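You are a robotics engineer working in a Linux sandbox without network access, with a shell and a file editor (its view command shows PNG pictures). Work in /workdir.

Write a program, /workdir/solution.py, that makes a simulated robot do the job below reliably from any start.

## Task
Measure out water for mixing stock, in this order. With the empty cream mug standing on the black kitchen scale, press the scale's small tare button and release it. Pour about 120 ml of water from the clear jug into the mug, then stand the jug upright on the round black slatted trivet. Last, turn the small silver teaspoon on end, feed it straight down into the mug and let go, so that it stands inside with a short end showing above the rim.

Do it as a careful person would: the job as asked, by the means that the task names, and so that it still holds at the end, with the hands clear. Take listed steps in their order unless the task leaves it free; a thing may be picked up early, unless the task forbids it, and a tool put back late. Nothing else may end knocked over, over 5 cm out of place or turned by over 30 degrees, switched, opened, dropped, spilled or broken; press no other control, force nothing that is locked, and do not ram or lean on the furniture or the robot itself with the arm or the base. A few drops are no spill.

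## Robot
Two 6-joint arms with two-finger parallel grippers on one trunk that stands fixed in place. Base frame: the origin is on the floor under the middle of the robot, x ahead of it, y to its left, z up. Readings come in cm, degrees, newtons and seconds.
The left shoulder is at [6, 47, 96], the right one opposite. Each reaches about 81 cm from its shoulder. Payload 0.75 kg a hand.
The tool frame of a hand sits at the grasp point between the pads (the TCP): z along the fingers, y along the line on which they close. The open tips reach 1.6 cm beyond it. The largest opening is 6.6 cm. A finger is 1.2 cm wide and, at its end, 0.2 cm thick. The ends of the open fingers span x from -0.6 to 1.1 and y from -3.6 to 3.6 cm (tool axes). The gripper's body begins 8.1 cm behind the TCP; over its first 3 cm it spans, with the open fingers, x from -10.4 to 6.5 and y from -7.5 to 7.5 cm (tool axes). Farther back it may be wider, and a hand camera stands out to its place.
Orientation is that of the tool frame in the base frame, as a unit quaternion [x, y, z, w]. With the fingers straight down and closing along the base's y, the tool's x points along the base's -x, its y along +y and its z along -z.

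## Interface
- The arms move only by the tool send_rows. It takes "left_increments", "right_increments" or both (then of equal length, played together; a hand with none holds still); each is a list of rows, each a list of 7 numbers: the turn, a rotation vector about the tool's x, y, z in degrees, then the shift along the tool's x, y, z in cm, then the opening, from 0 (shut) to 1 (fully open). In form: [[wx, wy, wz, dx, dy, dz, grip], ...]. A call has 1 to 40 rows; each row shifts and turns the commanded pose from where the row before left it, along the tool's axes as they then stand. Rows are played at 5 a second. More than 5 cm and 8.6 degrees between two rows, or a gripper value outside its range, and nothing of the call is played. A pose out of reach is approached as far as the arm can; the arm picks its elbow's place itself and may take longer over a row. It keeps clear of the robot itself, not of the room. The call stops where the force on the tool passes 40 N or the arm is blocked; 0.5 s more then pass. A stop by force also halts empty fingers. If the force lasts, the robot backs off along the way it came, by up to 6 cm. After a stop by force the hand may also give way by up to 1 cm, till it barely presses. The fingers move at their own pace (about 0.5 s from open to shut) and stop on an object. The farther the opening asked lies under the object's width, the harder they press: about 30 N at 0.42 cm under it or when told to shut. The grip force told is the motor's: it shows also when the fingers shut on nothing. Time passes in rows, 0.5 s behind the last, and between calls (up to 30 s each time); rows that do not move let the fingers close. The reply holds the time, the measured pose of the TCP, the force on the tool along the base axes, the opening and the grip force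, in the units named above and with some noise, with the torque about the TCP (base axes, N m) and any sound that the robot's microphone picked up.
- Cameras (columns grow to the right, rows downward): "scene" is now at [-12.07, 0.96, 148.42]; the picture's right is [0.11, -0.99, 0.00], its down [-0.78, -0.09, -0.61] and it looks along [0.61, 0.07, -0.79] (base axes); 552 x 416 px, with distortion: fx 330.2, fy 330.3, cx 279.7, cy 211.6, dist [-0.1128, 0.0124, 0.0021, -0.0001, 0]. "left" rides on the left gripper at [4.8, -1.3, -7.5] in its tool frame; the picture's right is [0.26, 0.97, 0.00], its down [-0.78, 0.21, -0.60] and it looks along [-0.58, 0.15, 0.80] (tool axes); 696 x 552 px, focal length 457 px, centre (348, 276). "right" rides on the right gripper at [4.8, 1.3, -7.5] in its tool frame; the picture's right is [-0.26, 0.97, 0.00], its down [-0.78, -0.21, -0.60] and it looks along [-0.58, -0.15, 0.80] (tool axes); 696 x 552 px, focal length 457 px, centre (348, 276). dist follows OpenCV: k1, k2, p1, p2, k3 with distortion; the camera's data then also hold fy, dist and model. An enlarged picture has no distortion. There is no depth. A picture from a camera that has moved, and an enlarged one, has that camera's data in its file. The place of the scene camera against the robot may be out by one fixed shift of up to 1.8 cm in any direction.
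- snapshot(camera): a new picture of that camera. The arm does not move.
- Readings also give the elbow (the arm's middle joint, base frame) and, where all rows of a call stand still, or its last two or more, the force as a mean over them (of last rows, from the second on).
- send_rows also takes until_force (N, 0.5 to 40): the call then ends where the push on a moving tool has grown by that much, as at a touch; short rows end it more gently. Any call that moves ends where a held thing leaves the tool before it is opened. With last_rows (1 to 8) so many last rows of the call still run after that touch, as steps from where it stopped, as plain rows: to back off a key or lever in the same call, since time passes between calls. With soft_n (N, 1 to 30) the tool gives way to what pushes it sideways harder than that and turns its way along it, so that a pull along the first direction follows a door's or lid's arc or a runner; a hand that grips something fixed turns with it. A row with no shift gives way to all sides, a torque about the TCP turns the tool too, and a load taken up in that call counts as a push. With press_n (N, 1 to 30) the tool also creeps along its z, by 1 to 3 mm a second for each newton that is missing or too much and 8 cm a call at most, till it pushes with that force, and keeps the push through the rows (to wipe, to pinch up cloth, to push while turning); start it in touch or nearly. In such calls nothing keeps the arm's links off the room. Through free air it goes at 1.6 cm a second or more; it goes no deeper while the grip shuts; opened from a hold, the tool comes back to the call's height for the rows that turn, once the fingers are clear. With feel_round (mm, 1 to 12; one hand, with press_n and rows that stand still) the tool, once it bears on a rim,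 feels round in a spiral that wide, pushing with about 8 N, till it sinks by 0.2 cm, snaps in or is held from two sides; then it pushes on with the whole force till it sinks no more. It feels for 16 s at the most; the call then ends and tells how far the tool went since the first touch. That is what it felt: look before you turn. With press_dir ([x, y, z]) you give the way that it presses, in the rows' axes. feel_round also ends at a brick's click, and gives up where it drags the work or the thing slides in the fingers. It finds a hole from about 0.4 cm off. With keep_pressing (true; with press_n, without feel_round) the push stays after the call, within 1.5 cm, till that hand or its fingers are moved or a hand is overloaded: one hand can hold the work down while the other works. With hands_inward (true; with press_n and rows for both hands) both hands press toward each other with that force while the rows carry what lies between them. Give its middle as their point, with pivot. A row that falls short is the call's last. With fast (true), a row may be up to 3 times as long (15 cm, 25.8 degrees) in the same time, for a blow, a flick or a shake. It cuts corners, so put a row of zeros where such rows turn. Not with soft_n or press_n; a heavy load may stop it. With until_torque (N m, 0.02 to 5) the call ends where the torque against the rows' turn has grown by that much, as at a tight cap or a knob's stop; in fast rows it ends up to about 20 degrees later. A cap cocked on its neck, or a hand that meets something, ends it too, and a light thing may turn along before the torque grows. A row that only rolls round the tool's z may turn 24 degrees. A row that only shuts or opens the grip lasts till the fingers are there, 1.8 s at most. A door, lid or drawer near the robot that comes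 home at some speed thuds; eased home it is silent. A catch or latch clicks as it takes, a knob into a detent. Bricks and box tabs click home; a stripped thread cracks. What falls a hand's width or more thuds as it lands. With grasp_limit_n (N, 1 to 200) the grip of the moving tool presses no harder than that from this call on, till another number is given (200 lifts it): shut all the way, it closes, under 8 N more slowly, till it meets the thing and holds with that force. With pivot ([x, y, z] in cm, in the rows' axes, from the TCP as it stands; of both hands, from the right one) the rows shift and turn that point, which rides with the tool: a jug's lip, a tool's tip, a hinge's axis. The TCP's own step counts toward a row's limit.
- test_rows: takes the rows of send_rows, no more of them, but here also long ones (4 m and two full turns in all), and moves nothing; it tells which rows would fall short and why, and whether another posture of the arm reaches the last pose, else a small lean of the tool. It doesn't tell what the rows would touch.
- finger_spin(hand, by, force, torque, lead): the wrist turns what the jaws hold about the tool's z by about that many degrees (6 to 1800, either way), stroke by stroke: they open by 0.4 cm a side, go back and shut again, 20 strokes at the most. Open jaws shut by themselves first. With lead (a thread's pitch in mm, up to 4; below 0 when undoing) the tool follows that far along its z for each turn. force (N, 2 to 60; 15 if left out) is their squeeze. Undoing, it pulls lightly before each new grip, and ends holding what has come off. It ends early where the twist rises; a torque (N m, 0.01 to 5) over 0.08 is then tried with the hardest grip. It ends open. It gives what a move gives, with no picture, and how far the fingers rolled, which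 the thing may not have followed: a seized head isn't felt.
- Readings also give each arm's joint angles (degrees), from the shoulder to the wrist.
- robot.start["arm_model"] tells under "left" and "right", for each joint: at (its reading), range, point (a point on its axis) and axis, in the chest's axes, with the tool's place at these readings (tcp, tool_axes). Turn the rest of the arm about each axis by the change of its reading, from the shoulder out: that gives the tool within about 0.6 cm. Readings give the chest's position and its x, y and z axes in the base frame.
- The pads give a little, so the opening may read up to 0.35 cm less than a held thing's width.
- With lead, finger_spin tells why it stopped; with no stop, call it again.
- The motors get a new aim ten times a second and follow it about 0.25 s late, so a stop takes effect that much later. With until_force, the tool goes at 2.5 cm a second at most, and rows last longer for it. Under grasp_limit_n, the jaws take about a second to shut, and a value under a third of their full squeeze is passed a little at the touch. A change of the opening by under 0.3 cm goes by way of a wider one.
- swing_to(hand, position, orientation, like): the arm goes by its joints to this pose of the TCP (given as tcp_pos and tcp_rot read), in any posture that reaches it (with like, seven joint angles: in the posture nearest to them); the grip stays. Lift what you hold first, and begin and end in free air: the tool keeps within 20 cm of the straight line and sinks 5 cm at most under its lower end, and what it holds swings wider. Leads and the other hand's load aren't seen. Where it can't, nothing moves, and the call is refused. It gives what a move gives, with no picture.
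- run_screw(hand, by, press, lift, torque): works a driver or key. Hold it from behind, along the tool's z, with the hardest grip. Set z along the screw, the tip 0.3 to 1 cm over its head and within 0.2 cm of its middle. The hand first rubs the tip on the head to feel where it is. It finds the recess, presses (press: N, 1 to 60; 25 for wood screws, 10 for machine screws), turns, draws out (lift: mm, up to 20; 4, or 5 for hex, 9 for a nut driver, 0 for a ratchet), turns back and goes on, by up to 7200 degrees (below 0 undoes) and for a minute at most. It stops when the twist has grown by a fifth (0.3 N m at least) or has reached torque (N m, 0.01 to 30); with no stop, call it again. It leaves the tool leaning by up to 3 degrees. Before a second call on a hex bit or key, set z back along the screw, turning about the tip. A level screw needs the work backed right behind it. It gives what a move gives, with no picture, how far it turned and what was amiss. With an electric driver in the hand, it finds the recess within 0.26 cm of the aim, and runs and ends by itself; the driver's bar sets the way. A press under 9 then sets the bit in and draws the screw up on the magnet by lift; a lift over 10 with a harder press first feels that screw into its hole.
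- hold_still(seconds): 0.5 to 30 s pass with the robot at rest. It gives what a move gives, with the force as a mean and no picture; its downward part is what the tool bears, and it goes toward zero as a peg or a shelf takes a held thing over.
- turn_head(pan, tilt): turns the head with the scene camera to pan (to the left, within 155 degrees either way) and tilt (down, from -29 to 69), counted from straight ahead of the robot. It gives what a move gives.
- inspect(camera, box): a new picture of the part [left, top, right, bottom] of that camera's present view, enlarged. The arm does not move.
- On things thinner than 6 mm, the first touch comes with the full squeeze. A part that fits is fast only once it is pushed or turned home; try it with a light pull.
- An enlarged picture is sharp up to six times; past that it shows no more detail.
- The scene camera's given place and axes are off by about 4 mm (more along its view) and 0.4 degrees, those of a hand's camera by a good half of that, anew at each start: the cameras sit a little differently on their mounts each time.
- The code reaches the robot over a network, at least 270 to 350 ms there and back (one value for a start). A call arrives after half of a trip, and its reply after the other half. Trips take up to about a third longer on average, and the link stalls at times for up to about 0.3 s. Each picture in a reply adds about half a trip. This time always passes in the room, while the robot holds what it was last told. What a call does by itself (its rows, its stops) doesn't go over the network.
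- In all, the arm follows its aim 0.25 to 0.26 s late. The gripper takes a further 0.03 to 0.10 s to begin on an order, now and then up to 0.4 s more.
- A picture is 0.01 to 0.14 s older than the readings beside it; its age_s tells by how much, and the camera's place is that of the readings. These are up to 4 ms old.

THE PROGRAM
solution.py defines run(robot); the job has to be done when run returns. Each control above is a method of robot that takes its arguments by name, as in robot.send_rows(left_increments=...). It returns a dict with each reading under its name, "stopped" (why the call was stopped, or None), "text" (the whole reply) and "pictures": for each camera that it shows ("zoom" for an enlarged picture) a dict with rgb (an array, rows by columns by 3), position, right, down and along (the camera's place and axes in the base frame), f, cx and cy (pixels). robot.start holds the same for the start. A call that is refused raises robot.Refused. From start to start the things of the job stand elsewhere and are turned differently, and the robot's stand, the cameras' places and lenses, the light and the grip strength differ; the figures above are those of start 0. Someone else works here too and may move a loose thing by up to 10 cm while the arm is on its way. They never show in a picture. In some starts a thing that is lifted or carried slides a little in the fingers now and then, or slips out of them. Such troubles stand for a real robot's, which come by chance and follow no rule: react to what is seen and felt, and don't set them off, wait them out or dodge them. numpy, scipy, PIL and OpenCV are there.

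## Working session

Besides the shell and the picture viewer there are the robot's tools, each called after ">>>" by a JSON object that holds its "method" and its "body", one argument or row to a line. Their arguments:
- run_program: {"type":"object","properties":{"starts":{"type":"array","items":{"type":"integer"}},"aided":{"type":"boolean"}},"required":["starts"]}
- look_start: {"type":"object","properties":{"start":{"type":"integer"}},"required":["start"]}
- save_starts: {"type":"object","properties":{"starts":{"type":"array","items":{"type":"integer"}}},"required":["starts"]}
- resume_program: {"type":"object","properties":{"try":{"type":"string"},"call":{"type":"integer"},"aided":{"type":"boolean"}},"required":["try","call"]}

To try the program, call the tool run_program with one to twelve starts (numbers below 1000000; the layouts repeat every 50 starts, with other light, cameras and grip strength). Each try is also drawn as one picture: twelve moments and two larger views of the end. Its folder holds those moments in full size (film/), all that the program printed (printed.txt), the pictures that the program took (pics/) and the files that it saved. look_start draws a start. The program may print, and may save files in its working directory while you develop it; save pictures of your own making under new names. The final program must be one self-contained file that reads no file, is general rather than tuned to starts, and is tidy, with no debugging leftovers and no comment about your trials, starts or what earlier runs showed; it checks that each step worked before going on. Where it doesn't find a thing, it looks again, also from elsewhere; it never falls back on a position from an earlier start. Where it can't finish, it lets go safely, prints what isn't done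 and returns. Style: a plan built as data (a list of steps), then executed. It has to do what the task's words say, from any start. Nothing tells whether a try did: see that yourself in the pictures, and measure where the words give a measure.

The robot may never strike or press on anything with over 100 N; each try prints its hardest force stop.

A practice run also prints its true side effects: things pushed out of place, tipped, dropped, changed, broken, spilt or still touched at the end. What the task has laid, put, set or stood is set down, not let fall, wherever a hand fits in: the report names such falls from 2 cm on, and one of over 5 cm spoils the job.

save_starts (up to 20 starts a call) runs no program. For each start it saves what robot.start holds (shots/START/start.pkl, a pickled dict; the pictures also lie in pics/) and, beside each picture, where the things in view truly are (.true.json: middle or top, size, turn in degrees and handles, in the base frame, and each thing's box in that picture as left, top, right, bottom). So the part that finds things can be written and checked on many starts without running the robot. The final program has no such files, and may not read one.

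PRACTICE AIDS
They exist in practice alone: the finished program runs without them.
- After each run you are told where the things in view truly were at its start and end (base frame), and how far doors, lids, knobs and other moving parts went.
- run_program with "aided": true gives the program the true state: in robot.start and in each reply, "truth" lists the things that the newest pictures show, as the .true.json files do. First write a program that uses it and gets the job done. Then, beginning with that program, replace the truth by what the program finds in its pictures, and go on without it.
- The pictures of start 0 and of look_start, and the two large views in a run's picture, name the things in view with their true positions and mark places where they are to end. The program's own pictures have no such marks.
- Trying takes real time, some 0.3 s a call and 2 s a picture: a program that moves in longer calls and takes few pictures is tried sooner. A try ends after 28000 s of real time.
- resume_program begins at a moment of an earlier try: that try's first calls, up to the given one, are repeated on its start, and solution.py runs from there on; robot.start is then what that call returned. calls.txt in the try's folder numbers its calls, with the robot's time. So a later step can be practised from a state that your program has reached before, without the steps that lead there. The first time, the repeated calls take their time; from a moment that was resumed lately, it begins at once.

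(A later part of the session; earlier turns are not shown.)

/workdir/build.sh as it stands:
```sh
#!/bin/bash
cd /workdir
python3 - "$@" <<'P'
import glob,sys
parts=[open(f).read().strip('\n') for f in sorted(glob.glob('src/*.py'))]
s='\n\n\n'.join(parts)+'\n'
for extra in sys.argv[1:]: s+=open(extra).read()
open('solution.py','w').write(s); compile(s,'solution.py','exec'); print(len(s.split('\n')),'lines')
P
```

```bash
cd /workdir && sed -n 1,270p src/70_job.py
```

```text
# ---------------------------------------------------------------- the job

WATER = 120
POURING_GAP = 2.1
JUG_BAR, JUG_CORNER = np.array([9.65, 0, 10.0]), np.array([8.7, 0, 12.8])
JUG_GRIP = shift(*JUG_BAR) @ turn_z(93) @ turn_y(-72) @ FINGERS_DOWN @ shift(z=1.2)
JUG_SQUEEZE = 18  # newtons; a light squeeze does not jerk the water if the handle shifts in the fingers
JUG_SKIN = np.vstack([curve([JUG_LIP, (-6.2, 0, 12.5), (-5.8, 0, 11), (-JUG_FOOT, 0, 0)], 0.5)[0],
                      *[ring(JUG_FOOT + height / JUG_HEIGHT, height, FULL_TURN[::3]) for height in range(0, 15, 2)]])
SPOON_END, SPOON_MIDDLE, SPOON_NECK = -4.6, -2.0, 1.0
SPOON_AXIS = np.array([SPOON_TIP[0], 0, 0.7])
EMPTY = 0.08


def rating(side, way, obstacles, opening):
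    """How comfortable a way of the tool is, begun from above: the less of joint room and clearance, up to a limit."""
    points = hand_points(opening)
    above = hopping(way[:1], points, [level(TRAVEL_HEIGHT)], 1.0)
    gap = min(clearance(carry(tool, points), obstacles) for tool in way)
    return min(joint_room(side, way), 3 * joint_room(side, above), 6 * gap, 22)


def facing(frame, yaw):
    """An upright frame at the same place with that heading."""
    return shift(*place(frame)) @ turn_z(yaw)


def around(frame, point, rotation):
    """The frame after a rotation, given in base axes, about a point."""
    return shift(*point) @ rotation @ shift(*-point) @ frame


def spoon_pinch(along, forward, aside, flip):
    """The hand, in the spoon's frame, with its fingertips on either side of that point of the handle."""
    return shift(along) @ turn([aside, forward, 0]) @ turn_z(flip) @ FINGERS_DOWN @ shift(z=-FINGERTIP)


def spoon_lookout(along, forward, aside, flip):
    """The hand where its camera sees the spoon. A flipped hand looks away from the bowl, so it stands nearer it."""
    return spoon_pinch(SPOON_NECK + 1 if flip else along, forward, aside, flip)


class Job:
    """Where the things are, and the steps that work on them."""

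    def __init__(self, robot):
        self.cell = Cell(robot)
        self.left, self.right = self.cell.left, self.cell.right
        self.scale = self.mug = self.jug = self.trivet = self.spoon = None
        self.jug_in_hand = self.spoon_in_hand = None
        self.poured = None
        self.spoon_let_go = False

    # ------------------------------------------------------------ looking

    def mug_room(self):
        parts = [(0, MUG_RADIUS, MUG_HEIGHT), (5.0, 1.4, 8.6), (6.4, 1.4, 7.9)]
        return [(carry(self.mug, [reach, 0, 0]), radius, place(self.mug)[2] + top) for reach, radius, top in parts]

    def jug_room(self):
        top = place(self.jug)[2] + JUG_HEIGHT
        return [(place(self.jug), JUG_RIM + 1, top), (carry(self.jug, [8, 0, 0]), 2.5, top)]

    def flat_room(self):
        ends = [(carry(self.scale, [x, 0, 0]), 10.0, TABLE + SCALE_HEIGHT) for x in (-4, 4)]
        return [*ends, (place(self.trivet), TRIVET_RADIUS, TABLE + TRIVET_HEIGHT)]

    def room_under_jug(self):
        return [*self.mug_room(), *self.flat_room(), level(TABLE)]

    def find_scale(self):
        """Finds the scale and the mug. The scale's known size tells the scene camera's true height."""
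        scale = find(self.cell, SCALE, self.scale)
        error = place(scale)[2] - TABLE
        self.cell.eye_too_high += error
        self.scale = shift(z=-error) @ scale
        self.mug = self.scale @ MUG_ON_SCALE
        self.find_mug()

    def find_mug(self):
        mug = confirm(self.cell, MUG, self.mug)
        if mug is None:
            raise Trouble("the mug is not seen on the scale")
        self.mug = mug

    def weigh(self):
        display = place(self.scale @ DISPLAY)
        for _ in range(3):
            view = self.cell.zoom(display, 5)
            grams = read_display(view, self.scale)
            if grams is None:
                grams = read_display(view, locate(view, display_outline, self.scale, (0, 0, 2, 1, 1, 0.5), display)[0])
            if grams is not None:
                return grams
        raise Trouble("the scale's display cannot be read")

    def survey(self):
        self.clear_hands()
        self.find_scale()
        self.jug = find(self.cell, JUG, self.jug)
        self.trivet = find(self.cell, TRIVET, self.trivet)

    def clear_hands(self):
        """Takes the empty hands out of the way, open."""
        for arm, load in ((self.left, self.spoon_in_hand), (self.right, self.jug_in_hand)):
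            if load is None:
                if arm.opening < 3:
                    arm.grip(3.5)
                arm.stand_by()

    # ------------------------------------------------------------ the tare button

    def tare(self):
        def press_of(yaw, aside):
            return BUTTON @ turn_x(aside) @ turn_z(yaw) @ turn_y(-22) @ FINGERS_DOWN @ shift(-0.45, 0, -FINGERTIP)

        def comfort(choice):
            arm, *angles = choice
            way = [self.scale @ press_of(*angles) @ shift(z=-back) for back in (7, 0, 16)]
            return rating(arm.side, way, self.mug_room() + self.jug_room(), 0) - np.abs(angles) @ [0.05, 0.5]

        arm, *angles = max(product((self.left, self.right), (0, -15, 15, -30, 30), (0, -8, 8, -16, 16)), key=comfort)
        press = press_of(*angles)
        arm.opening = 0
        arm.travel(self.scale @ press @ shift(z=-7))
        scale = self.scale
        for back, doubt in ((7, 1.0), (2.8, 0.4)):
            arm.settle(scale @ press @ shift(z=-back))
            scale = sight(self.cell, arm, panel_outline, scale, place(BUTTON), doubt)
        arm.settle(shift(z=1.0) @ scale @ press, within=0.15)
        arm.touch_down(5)
        arm.stand_by()
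        self.find_scale()
        grams = self.weigh()
        if abs(grams) > 1:
            raise Trouble(f"the scale shows {grams} g after the press")

    # ------------------------------------------------------------ the jug

    def grip_rating(self, jug):
        grip = jug @ JUG_GRIP
        way = [grip @ shift(z=-12), grip, shift(z=6) @ grip]
        return rating("right", way, self.mug_room(), 3)

    def handy_place(self):
        """The nearest free place, and the heading, at which the jug's handle is easy to take from the side."""
        def comfort(jug):
            slide = distance(jug, self.jug)
            if slide > 0 and clearance(place(jug)[None], self.flat_room()) < JUG_FOOT + 1:
                return -np.inf
            return min(self.grip_rating(jug), 20) - 0.4 * slide

        return max((shift(x, y) @ facing(self.jug, yaw)
                    for x, y, yaw in product(range(-3, 10, 3), range(-6, 13, 3), (-105, -95))), key=comfort)

    def turn_jug(self):
        """Swings and slides the jug, by the top of its handle, till the hand can take the handle from the side."""
        if self.jug_in_hand is not None:
            return
        for _ in range(4):
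            self.jug = find(self.cell, JUG, self.jug)
            goal = self.handy_place()
            if -120 < heading(self.jug) < -70 and self.grip_rating(self.jug) > min(self.grip_rating(goal) - 3, 16):
                return
            self.swing_jug(goal)
        raise Trouble("the jug's handle does not come round")

    def swing_jug(self, goal):
        def swung(tool, axis, sweep):
            shares = np.linspace(0, 1, int(max(abs(sweep) / 4, distance(goal, self.jug) / 0.4)) + 2)
            return [shift(*slide * share) @ around(tool, axis, turn_z(sweep * share)) for share in shares]

        def pinch_of(slant, flip):
            return shift(*JUG_CORNER) @ turn_y(slant) @ turn_z(180 + flip) @ FINGERS_DOWN

        def comfort(choice):
            way = swung(self.jug @ pinch_of(*choice[:2]), place(self.jug), choice[2])
            room = rating("right", [shift(z=8) @ way[0], *way, way[-1] @ shift(z=-11)], self.mug_room(), 4)
            return min(room, 12) - np.abs(choice) @ [0.3, 1 / 60, 1 / 90]

        arm, slide, short = self.right, place(goal) - place(self.jug), wrap(heading(goal) - heading(self.jug))
        *angles, sweep = max(product((0, -18, 18), (0, 180), (short, short - 360 * np.sign(short))), key=comfort)
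        pinch = pinch_of(*angles)
        arm.opening = FULL_OPENING
        arm.travel(shift(z=7) @ self.jug @ pinch)
        jug = self.jug
        for height, doubt in ((7, 1.0), (3.5, 0.4)):
            arm.settle(shift(z=height) @ jug @ pinch)
            jug = sight(self.cell, arm, jug_outline, jug, JUG_CORNER, doubt)
        arm.opening = 4.5
        arm.settle(jug @ pinch)
        arm.grip(0)
        if not 1.2 < arm.width < 3:
            raise Trouble("the fingers missed the top of the jug's handle")
        arm.move(*swung(shift(z=0.5) @ arm.tool, carry(jug, [0, 0, JUG_CORNER[2]]), sweep))
        self.jug = goal
        arm.grip(4.5)
        arm.stand_by()

    def lift_jug(self):
        if self.jug_in_hand is not None:
            return
        arm, jug = self.right, self.jug
        arm.opening = FULL_OPENING
        arm.travel(jug @ shift(-1.5) @ JUG_GRIP @ shift(z=-13.5))
        for inward, back, doubt in ((1.5, 13.5, 1.0), (0, 8.3, 0.5)):
            arm.settle(jug @ shift(-inward) @ JUG_GRIP @ shift(z=-back))
            jug = sight(self.cell, arm, jug_outline, jug, carry(JUG_GRIP, [0, 0, -back - 7]), doubt)
        arm.opening = 3.0
        arm.settle(jug @ JUG_GRIP @ shift(z=-5.3))
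        arm.settle(jug @ JUG_GRIP)
        arm.grip(0, JUG_SQUEEZE)
        if not 0.3 < arm.width < 1.5:
            raise Trouble("the fingers missed the jug's handle")
        self.jug_in_hand = inverse(arm.tool) @ self.jug
        self.carry_jug(shift(z=4) @ self.jug @ turn_y(4), step=0.5)
        self.see_jug_in_hand()

    def held_jug(self):
        if self.right.width < EMPTY:
            raise Trouble("the jug has left the hand")
        return self.right.tool @ self.jug_in_hand

    def carry_jug(self, *goals, step=1.2, swing=3.0):
        self.right.move(*[goal @ inverse(self.jug_in_hand) for goal in goals], step=step, swing=swing)

    def see_jug_in_hand(self):
        """Measures how the jug hangs in the hand, unless the arm hides too much of it."""
        guess = self.held_jug()
        view = self.cell.zoom(carry(guess, [0, 0, JUG_HEIGHT / 2]), 14)
        fits = [locate(view, jug_outline, guess, doubt * np.array([4, 4, 4, 1, 1, 1]), carry(guess, JUG_BAR))
                for doubt in (0.6, 1.5)]
        jug, match = fits[int(fits[1][1] > fits[0][1] + 0.05)]
        if match > 0.38:
            self.jug_in_hand = inverse(self.right.tool) @ jug

    def tilted_jug(self, yaw, tilt, gap, back=-0.2):
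        """The tilted jug as low as leaves the gap. Its lip is just past the mug's middle, as a trickle runs back."""
        frame = facing(self.mug, yaw) @ shift(back, 0, MUG_HEIGHT + 2.0) @ turn_y(-tilt) @ shift(*-JUG_LIP)
        lift = lift_needed(carry(frame, JUG_SKIN), self.room_under_jug(), gap)
        return shift(z=max(lift, 0)) @ frame

    def bring_jug(self, *goals):
        """Carries the jug through the goals, over whatever is in the way."""
        way = [self.held_jug()]
        for goal in goals:
            way += between(way[-1], goal, 1.2, 2.5)
        self.carry_jug(*hopping(way, JUG_SKIN, self.room_under_jug(), 2.5)[1:], step=2.0, swing=4.0)

    def pour(self):
        if self.poured is not None:
            return

        def stations(yaw):
            """The jug comes upright over the mug and tilts only there."""
            over = [self.tilted_jug(yaw, tilt, 3.5, back) for tilt, back in ((0, 2), (18, 2), (36, 0))]
            return [over[0] @ shift(8), *over]

        def comfort(yaw):
            way = stations(yaw) + [self.tilted_jug(yaw, tilt, POURING_GAP) for tilt in (55, 68)]
            return min(joint_room("right", [jug @ JUG_GRIP for jug in way]), 15) - abs(yaw + 78) / 8

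        self.find_scale()
        yaw = max(range(-100, -59, 5), key=comfort)
        self.bring_jug(*stations(yaw))
        try:
            grams, gap = self.weigh(), POURING_GAP
            while grams < WATER - 7:
                jug_at = partial(self.tilted_jug, yaw, gap=gap)
```

```bash
cd /workdir && sed -n 270,520p src/70_job.py; cat src/80_plan.py; cat dev/tail.py
```

```text
                jug_at = partial(self.tilted_jug, yaw, gap=gap)
                tilt = self.meter_water(jug_at, self.start_flow(jug_at, grams))
                self.carry_jug(self.tilted_jug(yaw, tilt - 9, 4.0), swing=4.0)
                self.cell.call("hold_still", seconds=1.5)
                grams, gap = self.weigh(), gap + 0.7  # a jug that touches the mug makes the scale read too high
            self.poured = grams
        finally:
            self.carry_jug(*stations(yaw)[::-1])

    def tilt_jug(self, jug):
        if lean(jug) > 85:
            raise Trouble("the jug gives no more water")
        self.held_jug()
        self.carry_jug(jug, swing=2.0)

    def start_flow(self, jug_at, grams):
        """Tilts the jug, with its lip kept over the mug, till the scale's reading rises; gives the tilt."""
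        while True:
            self.find_mug()
            self.see_jug_in_hand()
            tilt = lean(self.held_jug())
            tilt += np.clip((55 - tilt) / 3, 0.9, 5)
            self.tilt_jug(jug_at(tilt))
            if self.weigh() >= grams + 2:
                return tilt

    def meter_water(self, jug_at, tilt):
        """Keeps up a flow that slows as the amount nears, till it is time to stop; gives the tilt."""
        grams, gain = self.weigh(), 0
        while grams + gain <= WATER:
            before, grams = grams, self.weigh()
            gain, missing = grams - before, WATER - grams
            if gain < 1 + missing / 40:
                if missing < 3:
                    break
                tilt += np.clip(missing / 80, 0.3, 0.9)
                self.tilt_jug(jug_at(tilt))
                grams = self.weigh()
        return tilt

    def set_jug_down(self, goal):
        self.carry_jug(shift(z=1.2) @ goal, step=0.6)
        self.carry_jug(shift(z=-0.2) @ goal, step=0.4)
        self.right.touch_down(3)
        self.right.grip(3.0)
        self.jug, self.jug_in_hand = goal, None
        self.right.stand_by()

    def stand_jug(self):
        def goal_at(yaw):
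            """A little to the inner side of the trivet, which may overhang the worktop's right end."""
            return shift(-0.8, 1.2, TRIVET_HEIGHT) @ facing(self.trivet, yaw)

        def comfort(yaw):
            grip = goal_at(yaw) @ JUG_GRIP
            way = [shift(z=4) @ grip, grip, grip @ shift(z=-9)]
            return rating("right", way, self.mug_room(), 3) - abs(yaw + 95) / 20

        for _ in range(4):
            yaw = max(range(-125, -79, 5), key=comfort)
            self.bring_jug(shift(z=3) @ goal_at(yaw))
            self.see_jug_in_hand()
            self.trivet = find(self.cell, TRIVET, self.trivet)
            if distance(self.held_jug(), shift(z=3) @ goal_at(yaw)) < 2:
                break
        else:
            raise Trouble("the jug does not come over the trivet")
        self.set_jug_down(goal_at(yaw))
        self.jug, self.trivet = find(self.cell, JUG, self.jug), find(self.cell, TRIVET_UNDER_JUG, self.trivet)
        if distance(self.jug, shift(z=TRIVET_HEIGHT) @ self.trivet) > TRIVET_RADIUS - JUG_FOOT:
            raise Trouble("the jug does not stand on the trivet")

    # ------------------------------------------------------------ the teaspoon

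    def spoon_weighs(self):
        return abs(self.weigh() - self.poured - SPOON_GRAMS) < 5

    def find_spoon(self):
        """Finds the spoon. One that has left the fingers may also lie on the scale or stand in the mug."""
        if self.spoon_in_hand is not None or self.spoon_let_go:
            return
        self.find_scale()
        if self.spoon is None:
            self.spoon = find(self.cell, SPOON)
            return
        spoon = find_lost_spoon(self.cell, self.scale, self.spoon)
        on_scale = spoon is not None and place(face_up(spoon))[2] > TABLE + 0.3
        if not on_scale and self.spoon_weighs():
            self.spoon_let_go = True
        elif spoon is None:
            raise Trouble("the teaspoon was not found")
        else:
            self.spoon = spoon

    def pinch_rating(self, choice):
        tool, lookout = face_up(self.spoon) @ spoon_pinch(*choice), face_up(self.spoon) @ spoon_lookout(*choice)
        tips = carry(inverse(self.scale) @ tool, box((-1, 1), (-2, 2), (FINGERTIP,)))
        if ground(tips).max() > tips[:, 2].mean() + 0.8:
            return 0
        way = [shift(z=9) @ lookout, shift(z=3) @ lookout, tool]
        return rating("left", way, self.mug_room() + self.jug_room(), 3)

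    def lift_spoon(self, alongs, forwards=(0,), asides=(0,)):
        """Takes the spoon at one of these points of its handle, with the hand at one of these leans, if it can."""
        def comfort(choice):
            room = self.pinch_rating(choice)
            return room > 3, min(room, 14) - np.abs(choice) @ [0, 0.4, 0.6, 0.04]

        choice = max(product(alongs, forwards, asides, (0, 180)), key=comfort)
        if not comfort(choice)[0]:
            return False
        arm, spoon, point = self.left, self.spoon, (choice[0], 0, 0)
        pinch, lookout = spoon_pinch(*choice), spoon_lookout(*choice)
        arm.opening = 4.5
        arm.travel(shift(z=8) @ face_up(spoon) @ lookout)
        for height, doubt in ((8, 0.8), (3, 0.4)):
            arm.settle(shift(z=height) @ face_up(spoon) @ lookout)
            spoon = sight(self.cell, arm, spoon_outline, spoon, point, doubt)
        for tilt in (0, 9):  # the tilt raises a fingertip that has caught on the worktop's front edge
            tool = around(face_up(spoon) @ pinch, carry(face_up(spoon), point), turn_y(tilt))
            if self.shut_on_worktop(tool):
                break
        arm.move(shift(z=5) @ arm.tool, step=0.7)
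        if not EMPTY < arm.width < 1.2:
            raise Trouble("the fingers missed the teaspoon")
        self.spoon_in_hand = inverse(tool) @ face_up(spoon)
        return True

    def shut_on_worktop(self, tool):
        """Sets the fingertips down and shuts them; tells whether they came together."""
        arm = self.left
        arm.opening = 2.8
        arm.settle(shift(z=1.2) @ tool)
        arm.touch_down(4)
        arm.move(shift(z=0.15) @ arm.tool)  # fingertips that still press on the worktop drag the hand as they shut
        arm.grip(0)
        if arm.width > 1.2:
            arm.grip(2.8)
        return arm.width <= 1.2

    def pick_spoon(self):
        """Takes the spoon by its end. Where that is hard to get at, it is first laid on the open worktop."""
        anyhow = partial(self.lift_spoon, [SPOON_NECK, SPOON_MIDDLE, SPOON_END], (0, 20, -20), (0, 12, -12, 25, -25))
        if self.spoon_let_go or (self.spoon_in_hand is None and self.lift_spoon([SPOON_END])):
            return
        if self.spoon_in_hand is None and not anyhow():
            raise Trouble("the hand cannot get at the teaspoon")
        self.spoon = self.scale @ shift(0, 24) @ turn_z(60)
        self.put_spoon_back()
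        self.clear_hands()
        self.spoon = find(self.cell, FALLEN_SPOON, self.spoon)
        if not self.lift_spoon([SPOON_END]):
            raise Trouble("the hand cannot get at the teaspoon's end")

    def see_spoon_in_hand(self, doubt):
        """Measures how the spoon lies in the hand, whichever way it has rolled between the fingers."""
        if self.left.width < EMPTY:
            raise Trouble("the teaspoon has left the hand")
        guess = self.left.tool @ self.spoon_in_hand
        view, fits = self.cell.zoom(place(guess), 10), []
        for angle in (0, 180) if self.left.width > 0.5 else (90, -90):
            spread = doubt * np.array([4, 4, 4, 1.2, 1.2, 0.6])
            spoon, match = locate(view, spoon_outline, guess @ rolled(angle), spread, carry(guess, [SPOON_END, 0, 0]))
            fits.append((match, spoon @ rolled(-angle)))
        match, spoon = max(fits, key=lambda fit: fit[0])
        if match < 0.35:
            raise Trouble("the teaspoon is not seen in the hand")
        self.spoon_in_hand = inverse(self.left.tool) @ spoon

    def spoon_on_end(self, height):
        """The hand with the spoon on end over the mug, its tip that high above the mug's foot."""
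        spoon = facing(self.mug, 95) @ shift(0.5, 0, height) @ turn_y(90) @ shift(*-SPOON_AXIS)
        return spoon @ inverse(self.spoon_in_hand)

    def carry_spoon(self, goal):
        """Carries the spoon low and straight to its goal, where it ends its turn, so it stays over the worktop."""
        arm, way = self.left, self.left.arc(goal)
        middles = np.array([carry(tool @ self.spoon_in_hand, [SPOON_BALANCE, 0, 0]) for tool in way])
        shares = np.minimum(np.linspace(0, 3, len(way)), 1)
        wanted = middles[0] + np.outer(shares, middles[-1] - middles[0])
        way = [shift(*change[:2]) @ tool for change, tool in zip(wanted - middles, way)]
        points = np.vstack([hand_points(arm.width), carry(self.spoon_in_hand, SPOON_SHAPE)])
        behind = carry(self.scale, [113, 0, 0]), 100, TRAVEL_HEIGHT - 3
        room = [*self.mug_room(), *self.flat_room(), level(TABLE), behind]
        arm.move(*hopping(way, points, room, 4.0), goal, step=3.0, swing=8.0)
        if arm.width < EMPTY:
            raise Trouble("the teaspoon has left the hand")

    def turn_spoon(self):
        if not self.spoon_let_go:
            self.carry_spoon(shift(0, 21) @ self.spoon_on_end(3))

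    def feed_spoon(self):
        def lower_to(height):
            arm.move(self.spoon_on_end(height), step=0.7)
            return self.weigh() > self.poured + 10

        if self.spoon_let_go:
            return
        arm = self.left
        over = self.spoon_on_end(MUG_HEIGHT + 4.5)
        arm.move(shift(0, 12) @ over, over, step=2.0)
        for doubt in (1.0, 0.5, 0.5, 0.5):
            arm.settle(self.spoon_on_end(MUG_HEIGHT + 3))
            self.find_mug()
            self.see_spoon_in_hand(doubt)
            if distance(arm.tool, self.spoon_on_end(MUG_HEIGHT + 3)) < 0.6:
                break
        if any(lower_to(MUG_HEIGHT - depth) for depth in (0, 1.5, 4)):
            raise Trouble("the teaspoon meets the mug's rim")
        if not any(lower_to(MUG_FLOOR + height) for height in np.arange(1.6, -3.7, -0.4)):
            raise Trouble("the teaspoon does not reach the bottom of the mug")
        arm.grip(3.0)
        self.spoon_in_hand, self.spoon_let_go = None, True
        arm.move(shift(z=3) @ arm.tool, step=1.0)
        arm.stand_by()

    def check_spoon(self):
        if not self.spoon_weighs():
            self.spoon_let_go = False
            raise Trouble("the scale does not bear the teaspoon")

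    # ------------------------------------------------------------ after trouble

    def recover(self):
        """Takes the empty hands out of the way, and a held jug back over the place that it came from."""
        if self.right.width < EMPTY:
            self.jug_in_hand = None
        if self.left.width < EMPTY:
            self.spoon_in_hand = None
        self.clear_hands()
        if self.jug_in_hand is not None:
            self.bring_jug(shift(z=3) @ self.jug)
            self.see_jug_in_hand()
            self.trivet = find(self.cell, TRIVET, self.trivet)

    def put_jug_back(self):
        if self.jug_in_hand is not None:
            self.bring_jug(shift(z=3) @ self.jug)
            self.set_jug_down(self.jug)

    def put_spoon_back(self):
        if self.spoon_in_hand is not None:
            self.carry_spoon(shift(z=2) @ face_up(self.spoon) @ inverse(self.spoon_in_hand))
            self.left.touch_down(4)
            self.spoon_in_hand = None
# ---------------------------------------------------------------- the plan

Step = namedtuple("Step", "title action back")  # after trouble, the plan goes back by that many steps
PLAN = [
    Step("find the things", Job.survey, 0),
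    Step("tare the scale", Job.tare, 1),
    Step("turn the jug's handle towards the hand", Job.turn_jug, 0),
    Step("lift the jug", Job.lift_jug, 1),
    Step("pour 120 ml into the mug", Job.pour, 2),
    Step("stand the jug on the trivet", Job.stand_jug, 3),
    Step("find the teaspoon", Job.find_spoon, 0),
    Step("pick up the teaspoon", Job.pick_spoon, 1),
    Step("turn the teaspoon on end", Job.turn_spoon, 2),
    Step("stand the teaspoon in the mug", Job.feed_spoon, 3),
    Step("confirm that the teaspoon is in the mug", Job.check_spoon, 4),
]
RECOVERY = Step("clear the hands", Job.recover, 0)
LETTING_GO = [
    Step("put the jug back", Job.put_jug_back, 0),
    Step("put the teaspoon back", Job.put_spoon_back, 0),
    RECOVERY,
]
TRIES = 5


def attempt(job, step):
    try:
        step.action(job)
    except Trouble as trouble:
        print(f"Could not {step.title}: {trouble}.")
        return False
    return True


def run(robot):
    job, failures, index = Job(robot), Counter(), 0
    while index < len(PLAN):
        step = PLAN[index]
        if attempt(job, step):
            index += 1
            continue
        failures[step] += 1
        attempt(job, RECOVERY)
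        if failures[step] == TRIES:
            for last in LETTING_GO:
                attempt(job, last)
            print("Not done: " + "; ".join(left.title for left in PLAN[index:]) + ".")
            return
        index -= step.back
    print(f"Done, with {job.poured} g of water in the mug.")

# ================= development only
import pickle as _pk, time as _time, traceback as _tb
np.set_printoptions(precision=1, suppress=True, linewidth=200)
_T={}; _log=open('log.txt','w'); _fits=[]; _state={'cell':None,'n':0}
def _p(*a):
    c=_state['cell']; print(f"[{_state['n']:3d} {c.readings['time_s'] if c else 0:5.1f}]",*a,file=_log,flush=True)
def _note(r):
    for t in r.get('truth') or []:
        if 'centre' in t: _T[t['name']]=t
def _tr(n):
    t=_T.get(n)
    return '' if not t else f"{n}:{t['centre']} yaw {t.get('yaw')} tilt {t.get('tilt')} z {t.get('foot_top_z')}"
_call=Cell.call
def _c(self,name,**kw):
    _state['cell']=self
    r=_call(self,name,**kw); _note(r); _state['n']+=1
    if name=='send_rows':
        side='left' if 'left_increments' in kw else 'right'; rows=kw[side+'_increments']
        _p(f"  {side} rows {len(rows)} pos {r[side+'_tcp_pos']} F {r[side+'_ft_force']} w {r[side+'_width']} q {r[side+'_joint angles']}",r['stopped'] or '', 'SOUND '+[l for l in r['text'].split('\n') if 'sound' in l.lower()][0] if 'sound' in r['text'].lower() else '')
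    return r
Cell.call=_c
_locate=locate
def locate(view,outline,guess,spread,pivot=None):
    f,m=_locate(view,outline,guess,spread,pivot)
    pv=place(guess) if pivot is None else pivot; loc=carry(inverse(guess),pv); nm=outline.__name__[:-8]
    key={'jug':'water jug','spoon':'teaspoon','mug':'mug','trivet':'trivet','panel':'kitchen scale'}.get(nm)
    extra=''
    if nm=='jug': extra=f"ctr {carry(f,[1.65,0,7.25])}"
    if nm=='spoon': extra=f"ctr {carry(f,[0,0,0.7])}"
    if nm!='jug_body':
        _p(f"fit#{len(_fits)} {nm} m={m:.2f} at {place(f)} yaw {heading(f):.0f} lean {lean(f):.0f} moved {carry(f,loc)-pv} {turn_between(guess,f)} {extra} | {_tr(key)}")
        im=view.rgb.copy(); pts,_=outline(carry(inverse(f),view.eye))
        for u in view.project(carry(f,pts)): cv2.circle(im,(int(round(u[0]*8)),int(round(u[1]*8))),7,(255,0,0),-1,cv2.LINE_AA,3)
        cv2.imwrite(f'fit{len(_fits):03d}_{nm}.jpg',im[...,::-1])
        _fits.append(dict(nm=nm,jpg=cv2.imencode('.png',view.rgb)[1] if KEEP else None,view={k:v for k,v in view.__dict__.items() if k in('size','eye','axes','focal','centre','dist','hulls')},guess=guess,spread=spread,pivot=pivot,frame=f,match=m,T=dict(_T)))
    return f,m
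KEEP=True
_weigh=Job.weigh
def _w(self):
    g=_weigh(self); _p('weigh',g); return g
Job.weigh=_w
def _wrap(step):
    def act(job):
        _p('=== '+step.title)
        try: step.action(job)
        except Trouble as t: _p('TROUBLE',t); raise
    return step._replace(action=act)
PLAN[:]=[_wrap(s) for s in PLAN]
_run=run
def run(robot):
    _note(robot.start)
    try: _run(robot)
    except Exception: print(_tb.format_exc()[-700:])
    _pk.dump(_fits,open('fits.pkl','wb'))
```

```bash
cd /workdir && awk 'length>120{print FILENAME": "FNR}' solution.py; python3 -m pyflakes solution.py 2>&1 | head; OMP_NUM_THREADS=1 timeout 300 python3 dev/dry.py 0 7 2>&1 | tail -10; python3 dev/mont.py 2>&1 | head -5; cat dev/mont.py
```

```text
python3.13: No module named pyflakes
(14, 2) trivet to [67.9  3.3] yaw -124   {'stand the jug :reach': -0.2, 'stand the jug :limit': -0.8}
(26, 3) jug to [ 44.5 -20.8] yaw -24   {"turn the jug's:reach": 0.8}
(30, 3) jug to [ 44.6 -10.4] yaw 95 FAIL Could not turn the jug's handle towards the hand: the right arm did no {"turn the jug's:reach": -1.1, 'clear the hand:reach': 0.0}
(37, 6) jug to [ 46.5 -19.1] yaw 92   {"turn the jug's:limit": 2.7}
(44, 6) jug to [25.  -4.9] yaw 123   {'tare the scale:jug': 0.0}
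350 runs 1 failed 5 tight
Traceback (most recent call last):
  File "/workdir/dev/mont.py", line 13, in <module>
    cam=sys.argv[1]; ss=[int(x) for x in sys.argv[2:]]
        ~~~~~~~~^^^
IndexError: list index out of range
import pickle,sys,numpy as np
from PIL import Image, ImageDraw
def mont(ims,cols,out,labels=None):
    h=max(i.shape[0] for i in ims); w=max(i.shape[1] for i in ims)
    rows=(len(ims)+cols-1)//cols
    M=Image.new('RGB',(cols*w,rows*h))
    D=ImageDraw.Draw(M)
    for k,i in enumerate(ims):
        M.paste(Image.fromarray(i),((k%cols)*w,(k//cols)*h))
        if labels: D.text(((k%cols)*w+4,(k//cols)*h+4),str(labels[k]),fill=(255,0,0))
    M.save(out)
if __name__=='__main__':
    cam=sys.argv[1]; ss=[int(x) for x in sys.argv[2:]]
    mont([pickle.load(open(f'shots/{s}/start.pkl','rb'))['pictures'][cam]['rgb'] for s in ss],3,'/tmp/m.png',ss)
```

```bash
cd /workdir && python3 - <<'P'
import cv2,glob,numpy as np
fs=sorted(glob.glob('runs/060_start*/letgo.jpg'))
ims=[]
for f in fs:
    im=cv2.imread(f); im=cv2.resize(im,(400,300)); cv2.putText(im,f.split('/')[1],(5,20),0,0.6,(0,0,255),2); ims.append(im)
while len(ims)%4: ims.append(np.zeros_like(ims[0]))
cv2.imwrite('/tmp/letgo.png',np.vstack([np.hstack(ims[i:i+4]) for i in range(0,len(ims),4)]))
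print(len(fs))
P
grep -h "fit#" runs/060_start{4,59,212,220,343}/log.txt | grep spoon | cut -c1-110
```

```text
12
[ 19  24.3] fit#6 spoon m=0.71 at [31.  27.3 85. ] yaw 78 lean 0 moved [ 0.2 -0.1  0. ] [0.  0.  3.1] ctr [31.
[ 22  33.3] fit#7 spoon m=0.68 at [32. 27. 85.] yaw 76 lean 2 moved [ 0.8 -0.3 -0.2] [-1.1 -1.7 -2.2] ctr [32.
[ 24  36.3] fit#8 spoon m=0.63 at [31.7 26.9 84.9] yaw 75 lean 3 moved [-0.3 -0.  -0.1] [-0.5 -0.3 -0.5] ctr [
[ 36  61.4] fit#10 spoon m=0.60 at [ 47.    2.8 106.8] yaw -66 lean 94 moved [1.3 0.9 0.6] [-1.6  3.7 -1. ] ct
[ 36  61.4] fit#11 spoon m=0.20 at [ 44.3   4.6 105.9] yaw 108 lean 93 moved [-1.2  1.5 -0.4] [-0.  -3.1 -1. ]
[ 41  67.0] fit#13 spoon m=0.56 at [ 45.4   2.3 105.8] yaw 156 lean 90 moved [ 0. -0.  0.] [0.4 0.1 0.2] ctr [
[ 41  67.0] fit#14 spoon m=0.15 at [ 45.5   3.3 105.9] yaw 97 lean 96 moved [ 0.2 -0.2  0.1] [ 0.2 -0.8  0.2] 
[ 19  24.2] fit#6 spoon m=0.62 at [30.  34.9 85. ] yaw 21 lean 0 moved [0.1 0.3 0. ] [ 0.   0.  -1.1] ctr [30.
[ 22  31.0] fit#7 spoon m=0.63 at [29.9 35.1 84.9] yaw 21 lean 2 moved [-0.1  0.2 -0.2] [-0.4 -1.8  0.1] ctr [
[ 24  33.9] fit#8 spoon m=0.72 at [29.8 34.9 84.8] yaw 21 lean 3 moved [-0.1 -0.2 -0.1] [-0.1 -0.8 -0.7] ctr [
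[ 36  59.6] fit#10 spoon m=0.71 at [ 43.1   8.  107.1] yaw -32 lean 92 moved [1.6 0.5 0.6] [-5.   1.8 -2.4] ct
[ 36  59.6] fit#11 spoon m=0.27 at [ 39.6   9.5 106.1] yaw 116 lean 93 moved [-1.4  0.9 -0.4] [ 1.2 -2.6 -1.4]
[ 41  65.0] fit#13 spoon m=0.63 at [ 40.9   7.7 106.2] yaw 143 lean 90 moved [0.1 0.1 0.1] [-1.2 -0.3 -0. ] ct
[ 41  65.0] fit#14 spoon m=0.18 at [ 40.7   9.  106.3] yaw 96 lean 98 moved [0.1 0.1 0. ] [-0.2  2.   0.1] ctr
[ 18  19.4] fit#6 spoon m=0.76 at [40.7 26.2 85. ] yaw 136 lean 0 moved [0.5 0.1 0. ] [0.  0.  1.2] ctr [40.7 
[ 21  27.5] fit#7 spoon m=0.75 at [40.9 25.5 84.8] yaw 133 lean 1 moved [ 0.1 -0.8 -0.2] [ 0.4  1.  -3.4] ctr 
[ 23  30.4] fit#8 spoon m=0.74 at [41.  25.6 84.7] yaw 133 lean 1 moved [0.1 0.  0. ] [-0.   0.2 -0. ] ctr [41
[ 36  56.9] fit#10 spoon m=0.64 at [ 39.4  -0.4 105.9] yaw 123 lean 89 moved [-1.   0.3 -0.3] [ 1.2 -1.4  0.7]
[ 36  56.9] fit#11 spoon m=0.25 at [ 36.7   1.6 105.5] yaw 111 lean 102 moved [-3.3  0.8 -0.9] [ 0.2  5.9 -3.6
[ 40  61.4] fit#13 spoon m=0.69 at [ 40.7  -0.6 106.3] yaw -25 lean 90 moved [0.2 0.  0. ] [ 0.6  0.2 -0.4] ct
[ 40  61.4] fit#14 spoon m=0.12 at [ 40.3   1.3 106.3] yaw 95 lean 96 moved [-0.   0.7 -0. ] [ 0.1  0.2 -0. ] 
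[ 18  19.6] fit#6 spoon m=0.67 at [28.8 43.8 85. ] yaw 45 lean 0 moved [ 0.1 -0.1  0. ] [0.  0.  0.1] ctr [28.
[ 21  27.1] fit#7 spoon m=0.59 at [28.6 43.2 84.3] yaw 46 lean 1 moved [-0.1 -0.6 -0.6] [-0.7  1.   0.7] ctr [
[ 23  30.0] fit#8 spoon m=0.57 at [28.6 43.5 84.5] yaw 46 lean 1 moved [0.  0.2 0.2] [-0.4 -0.7  0.3] ctr [28.
[ 35  55.1] fit#10 spoon m=0.56 at [ 40.1  14.4 105.8] yaw 165 lean 89 moved [-0.6 -0.9 -0.3] [-5.9 -0.9  1.9]
[ 35  55.1] fit#11 spoon m=0.28 at [ 41.9  16.8 106.6] yaw 98 lean 100 moved [1.1 0.1 0.4] [-1.2  3.5 -0.3] ct
[ 39  59.7] fit#13 spoon m=0.55 at [ 41.   15.4 106.3] yaw -137 lean 90 moved [ 0.2 -0.   0. ] [-1.3  0.2 -0.1
[ 39  59.7] fit#14 spoon m=0.21 at [ 40.4  17.4 106.3] yaw 101 lean 98 moved [-0.3  0.7 -0. ] [-0.1  1.6 -0.6]
[ 18  20.2] fit#6 spoon m=0.70 at [43.5 25.1 85. ] yaw 166 lean 0 moved [ 0.9 -0.   0. ] [0.  0.  0.9] ctr [43
[ 21  31.1] fit#7 spoon m=0.70 at [44.2 24.8 84.6] yaw 166 lean 1 moved [ 0.7 -0.3 -0.4] [-1.  -0.8 -0.2] ctr 
[ 23  34.0] fit#8 spoon m=0.69 at [44.2 24.7 84.7] yaw 166 lean 2 moved [ 0.  -0.1  0. ] [-0.5 -0.6 -0. ] ctr 
[ 36  68.7] fit#10 spoon m=0.75 at [ 40.2  10.  106.3] yaw -107 lean 91 moved [0.2 0.8 0.1] [-6.5  1.1  0.2] c
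[ 36  68.7] fit#11 spoon m=0.29 at [ 36.1  11.2 105.4] yaw 129 lean 97 moved [-3.4  0.7 -0.8] [-0.1  1.1 -4.7]
[ 40  73.3] fit#13 spoon m=0.67 at [ 40.2   9.2 106.4] yaw 153 lean 90 moved [ 0.1 -0.   0. ] [-1.1 -0.1 -0.1]
[ 40  73.3] fit#14 spoon m=0.16 at [ 39.7  11.  106.4] yaw 97 lean 96 moved [-0.2  0.6 -0. ] [ 0.  -0.5 -0.1] 
```

View /tmp/letgo.png

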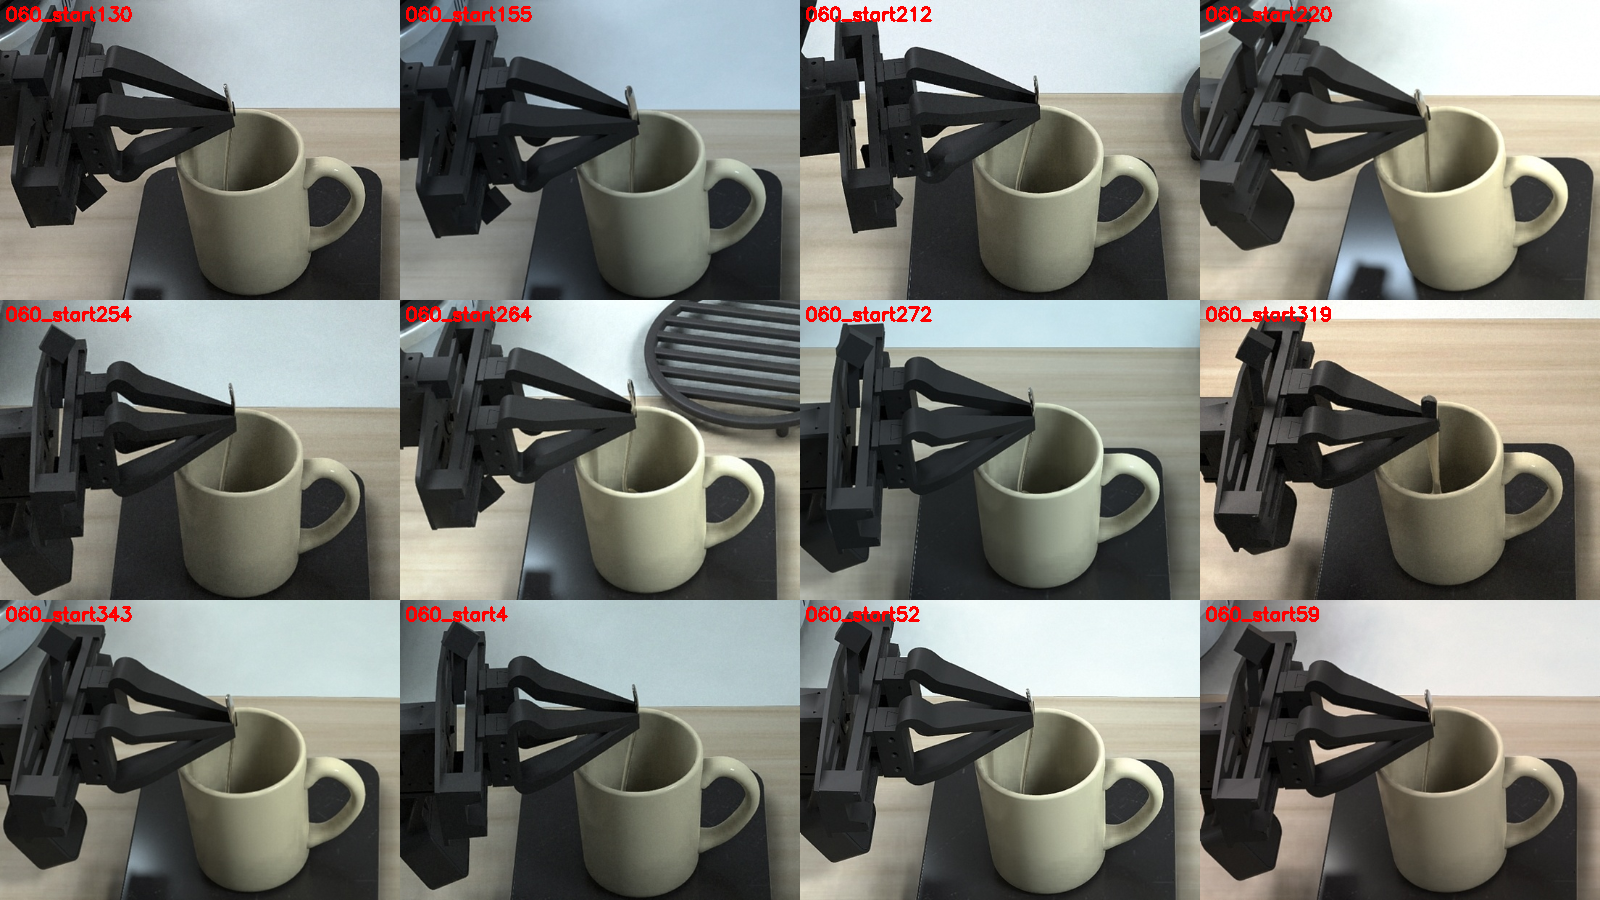

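```bash
cd /workdir && ./build.sh && cp solution.py dev/solution_061.py && cp -r src dev/src_061 && ls runs | sed 's/.*start//' | sort -n | uniq | tr '\n' ' '
```

```text
1401 lines
0 1 2 3 4 5 6 7 8 9 10 11 12 13 14 15 16 17 18 19 20 21 22 23 24 25 26 27 28 29 30 31 32 33 34 35 36 37 38 39 40 41 42 43 44 45 46 47 48 49 52 53 56 57 59 60 64 68 72 75 79 80 85 86 87 89 91 92 107 118 130 131 134 150 151 154 155 158 161 163 165 167 169 171 173 212 216 220 224 226 227 228 229 233 238 244 254 257 264 271 272 275 296 303 308 314 319 321 328 332 336 339 343 347 350 
```

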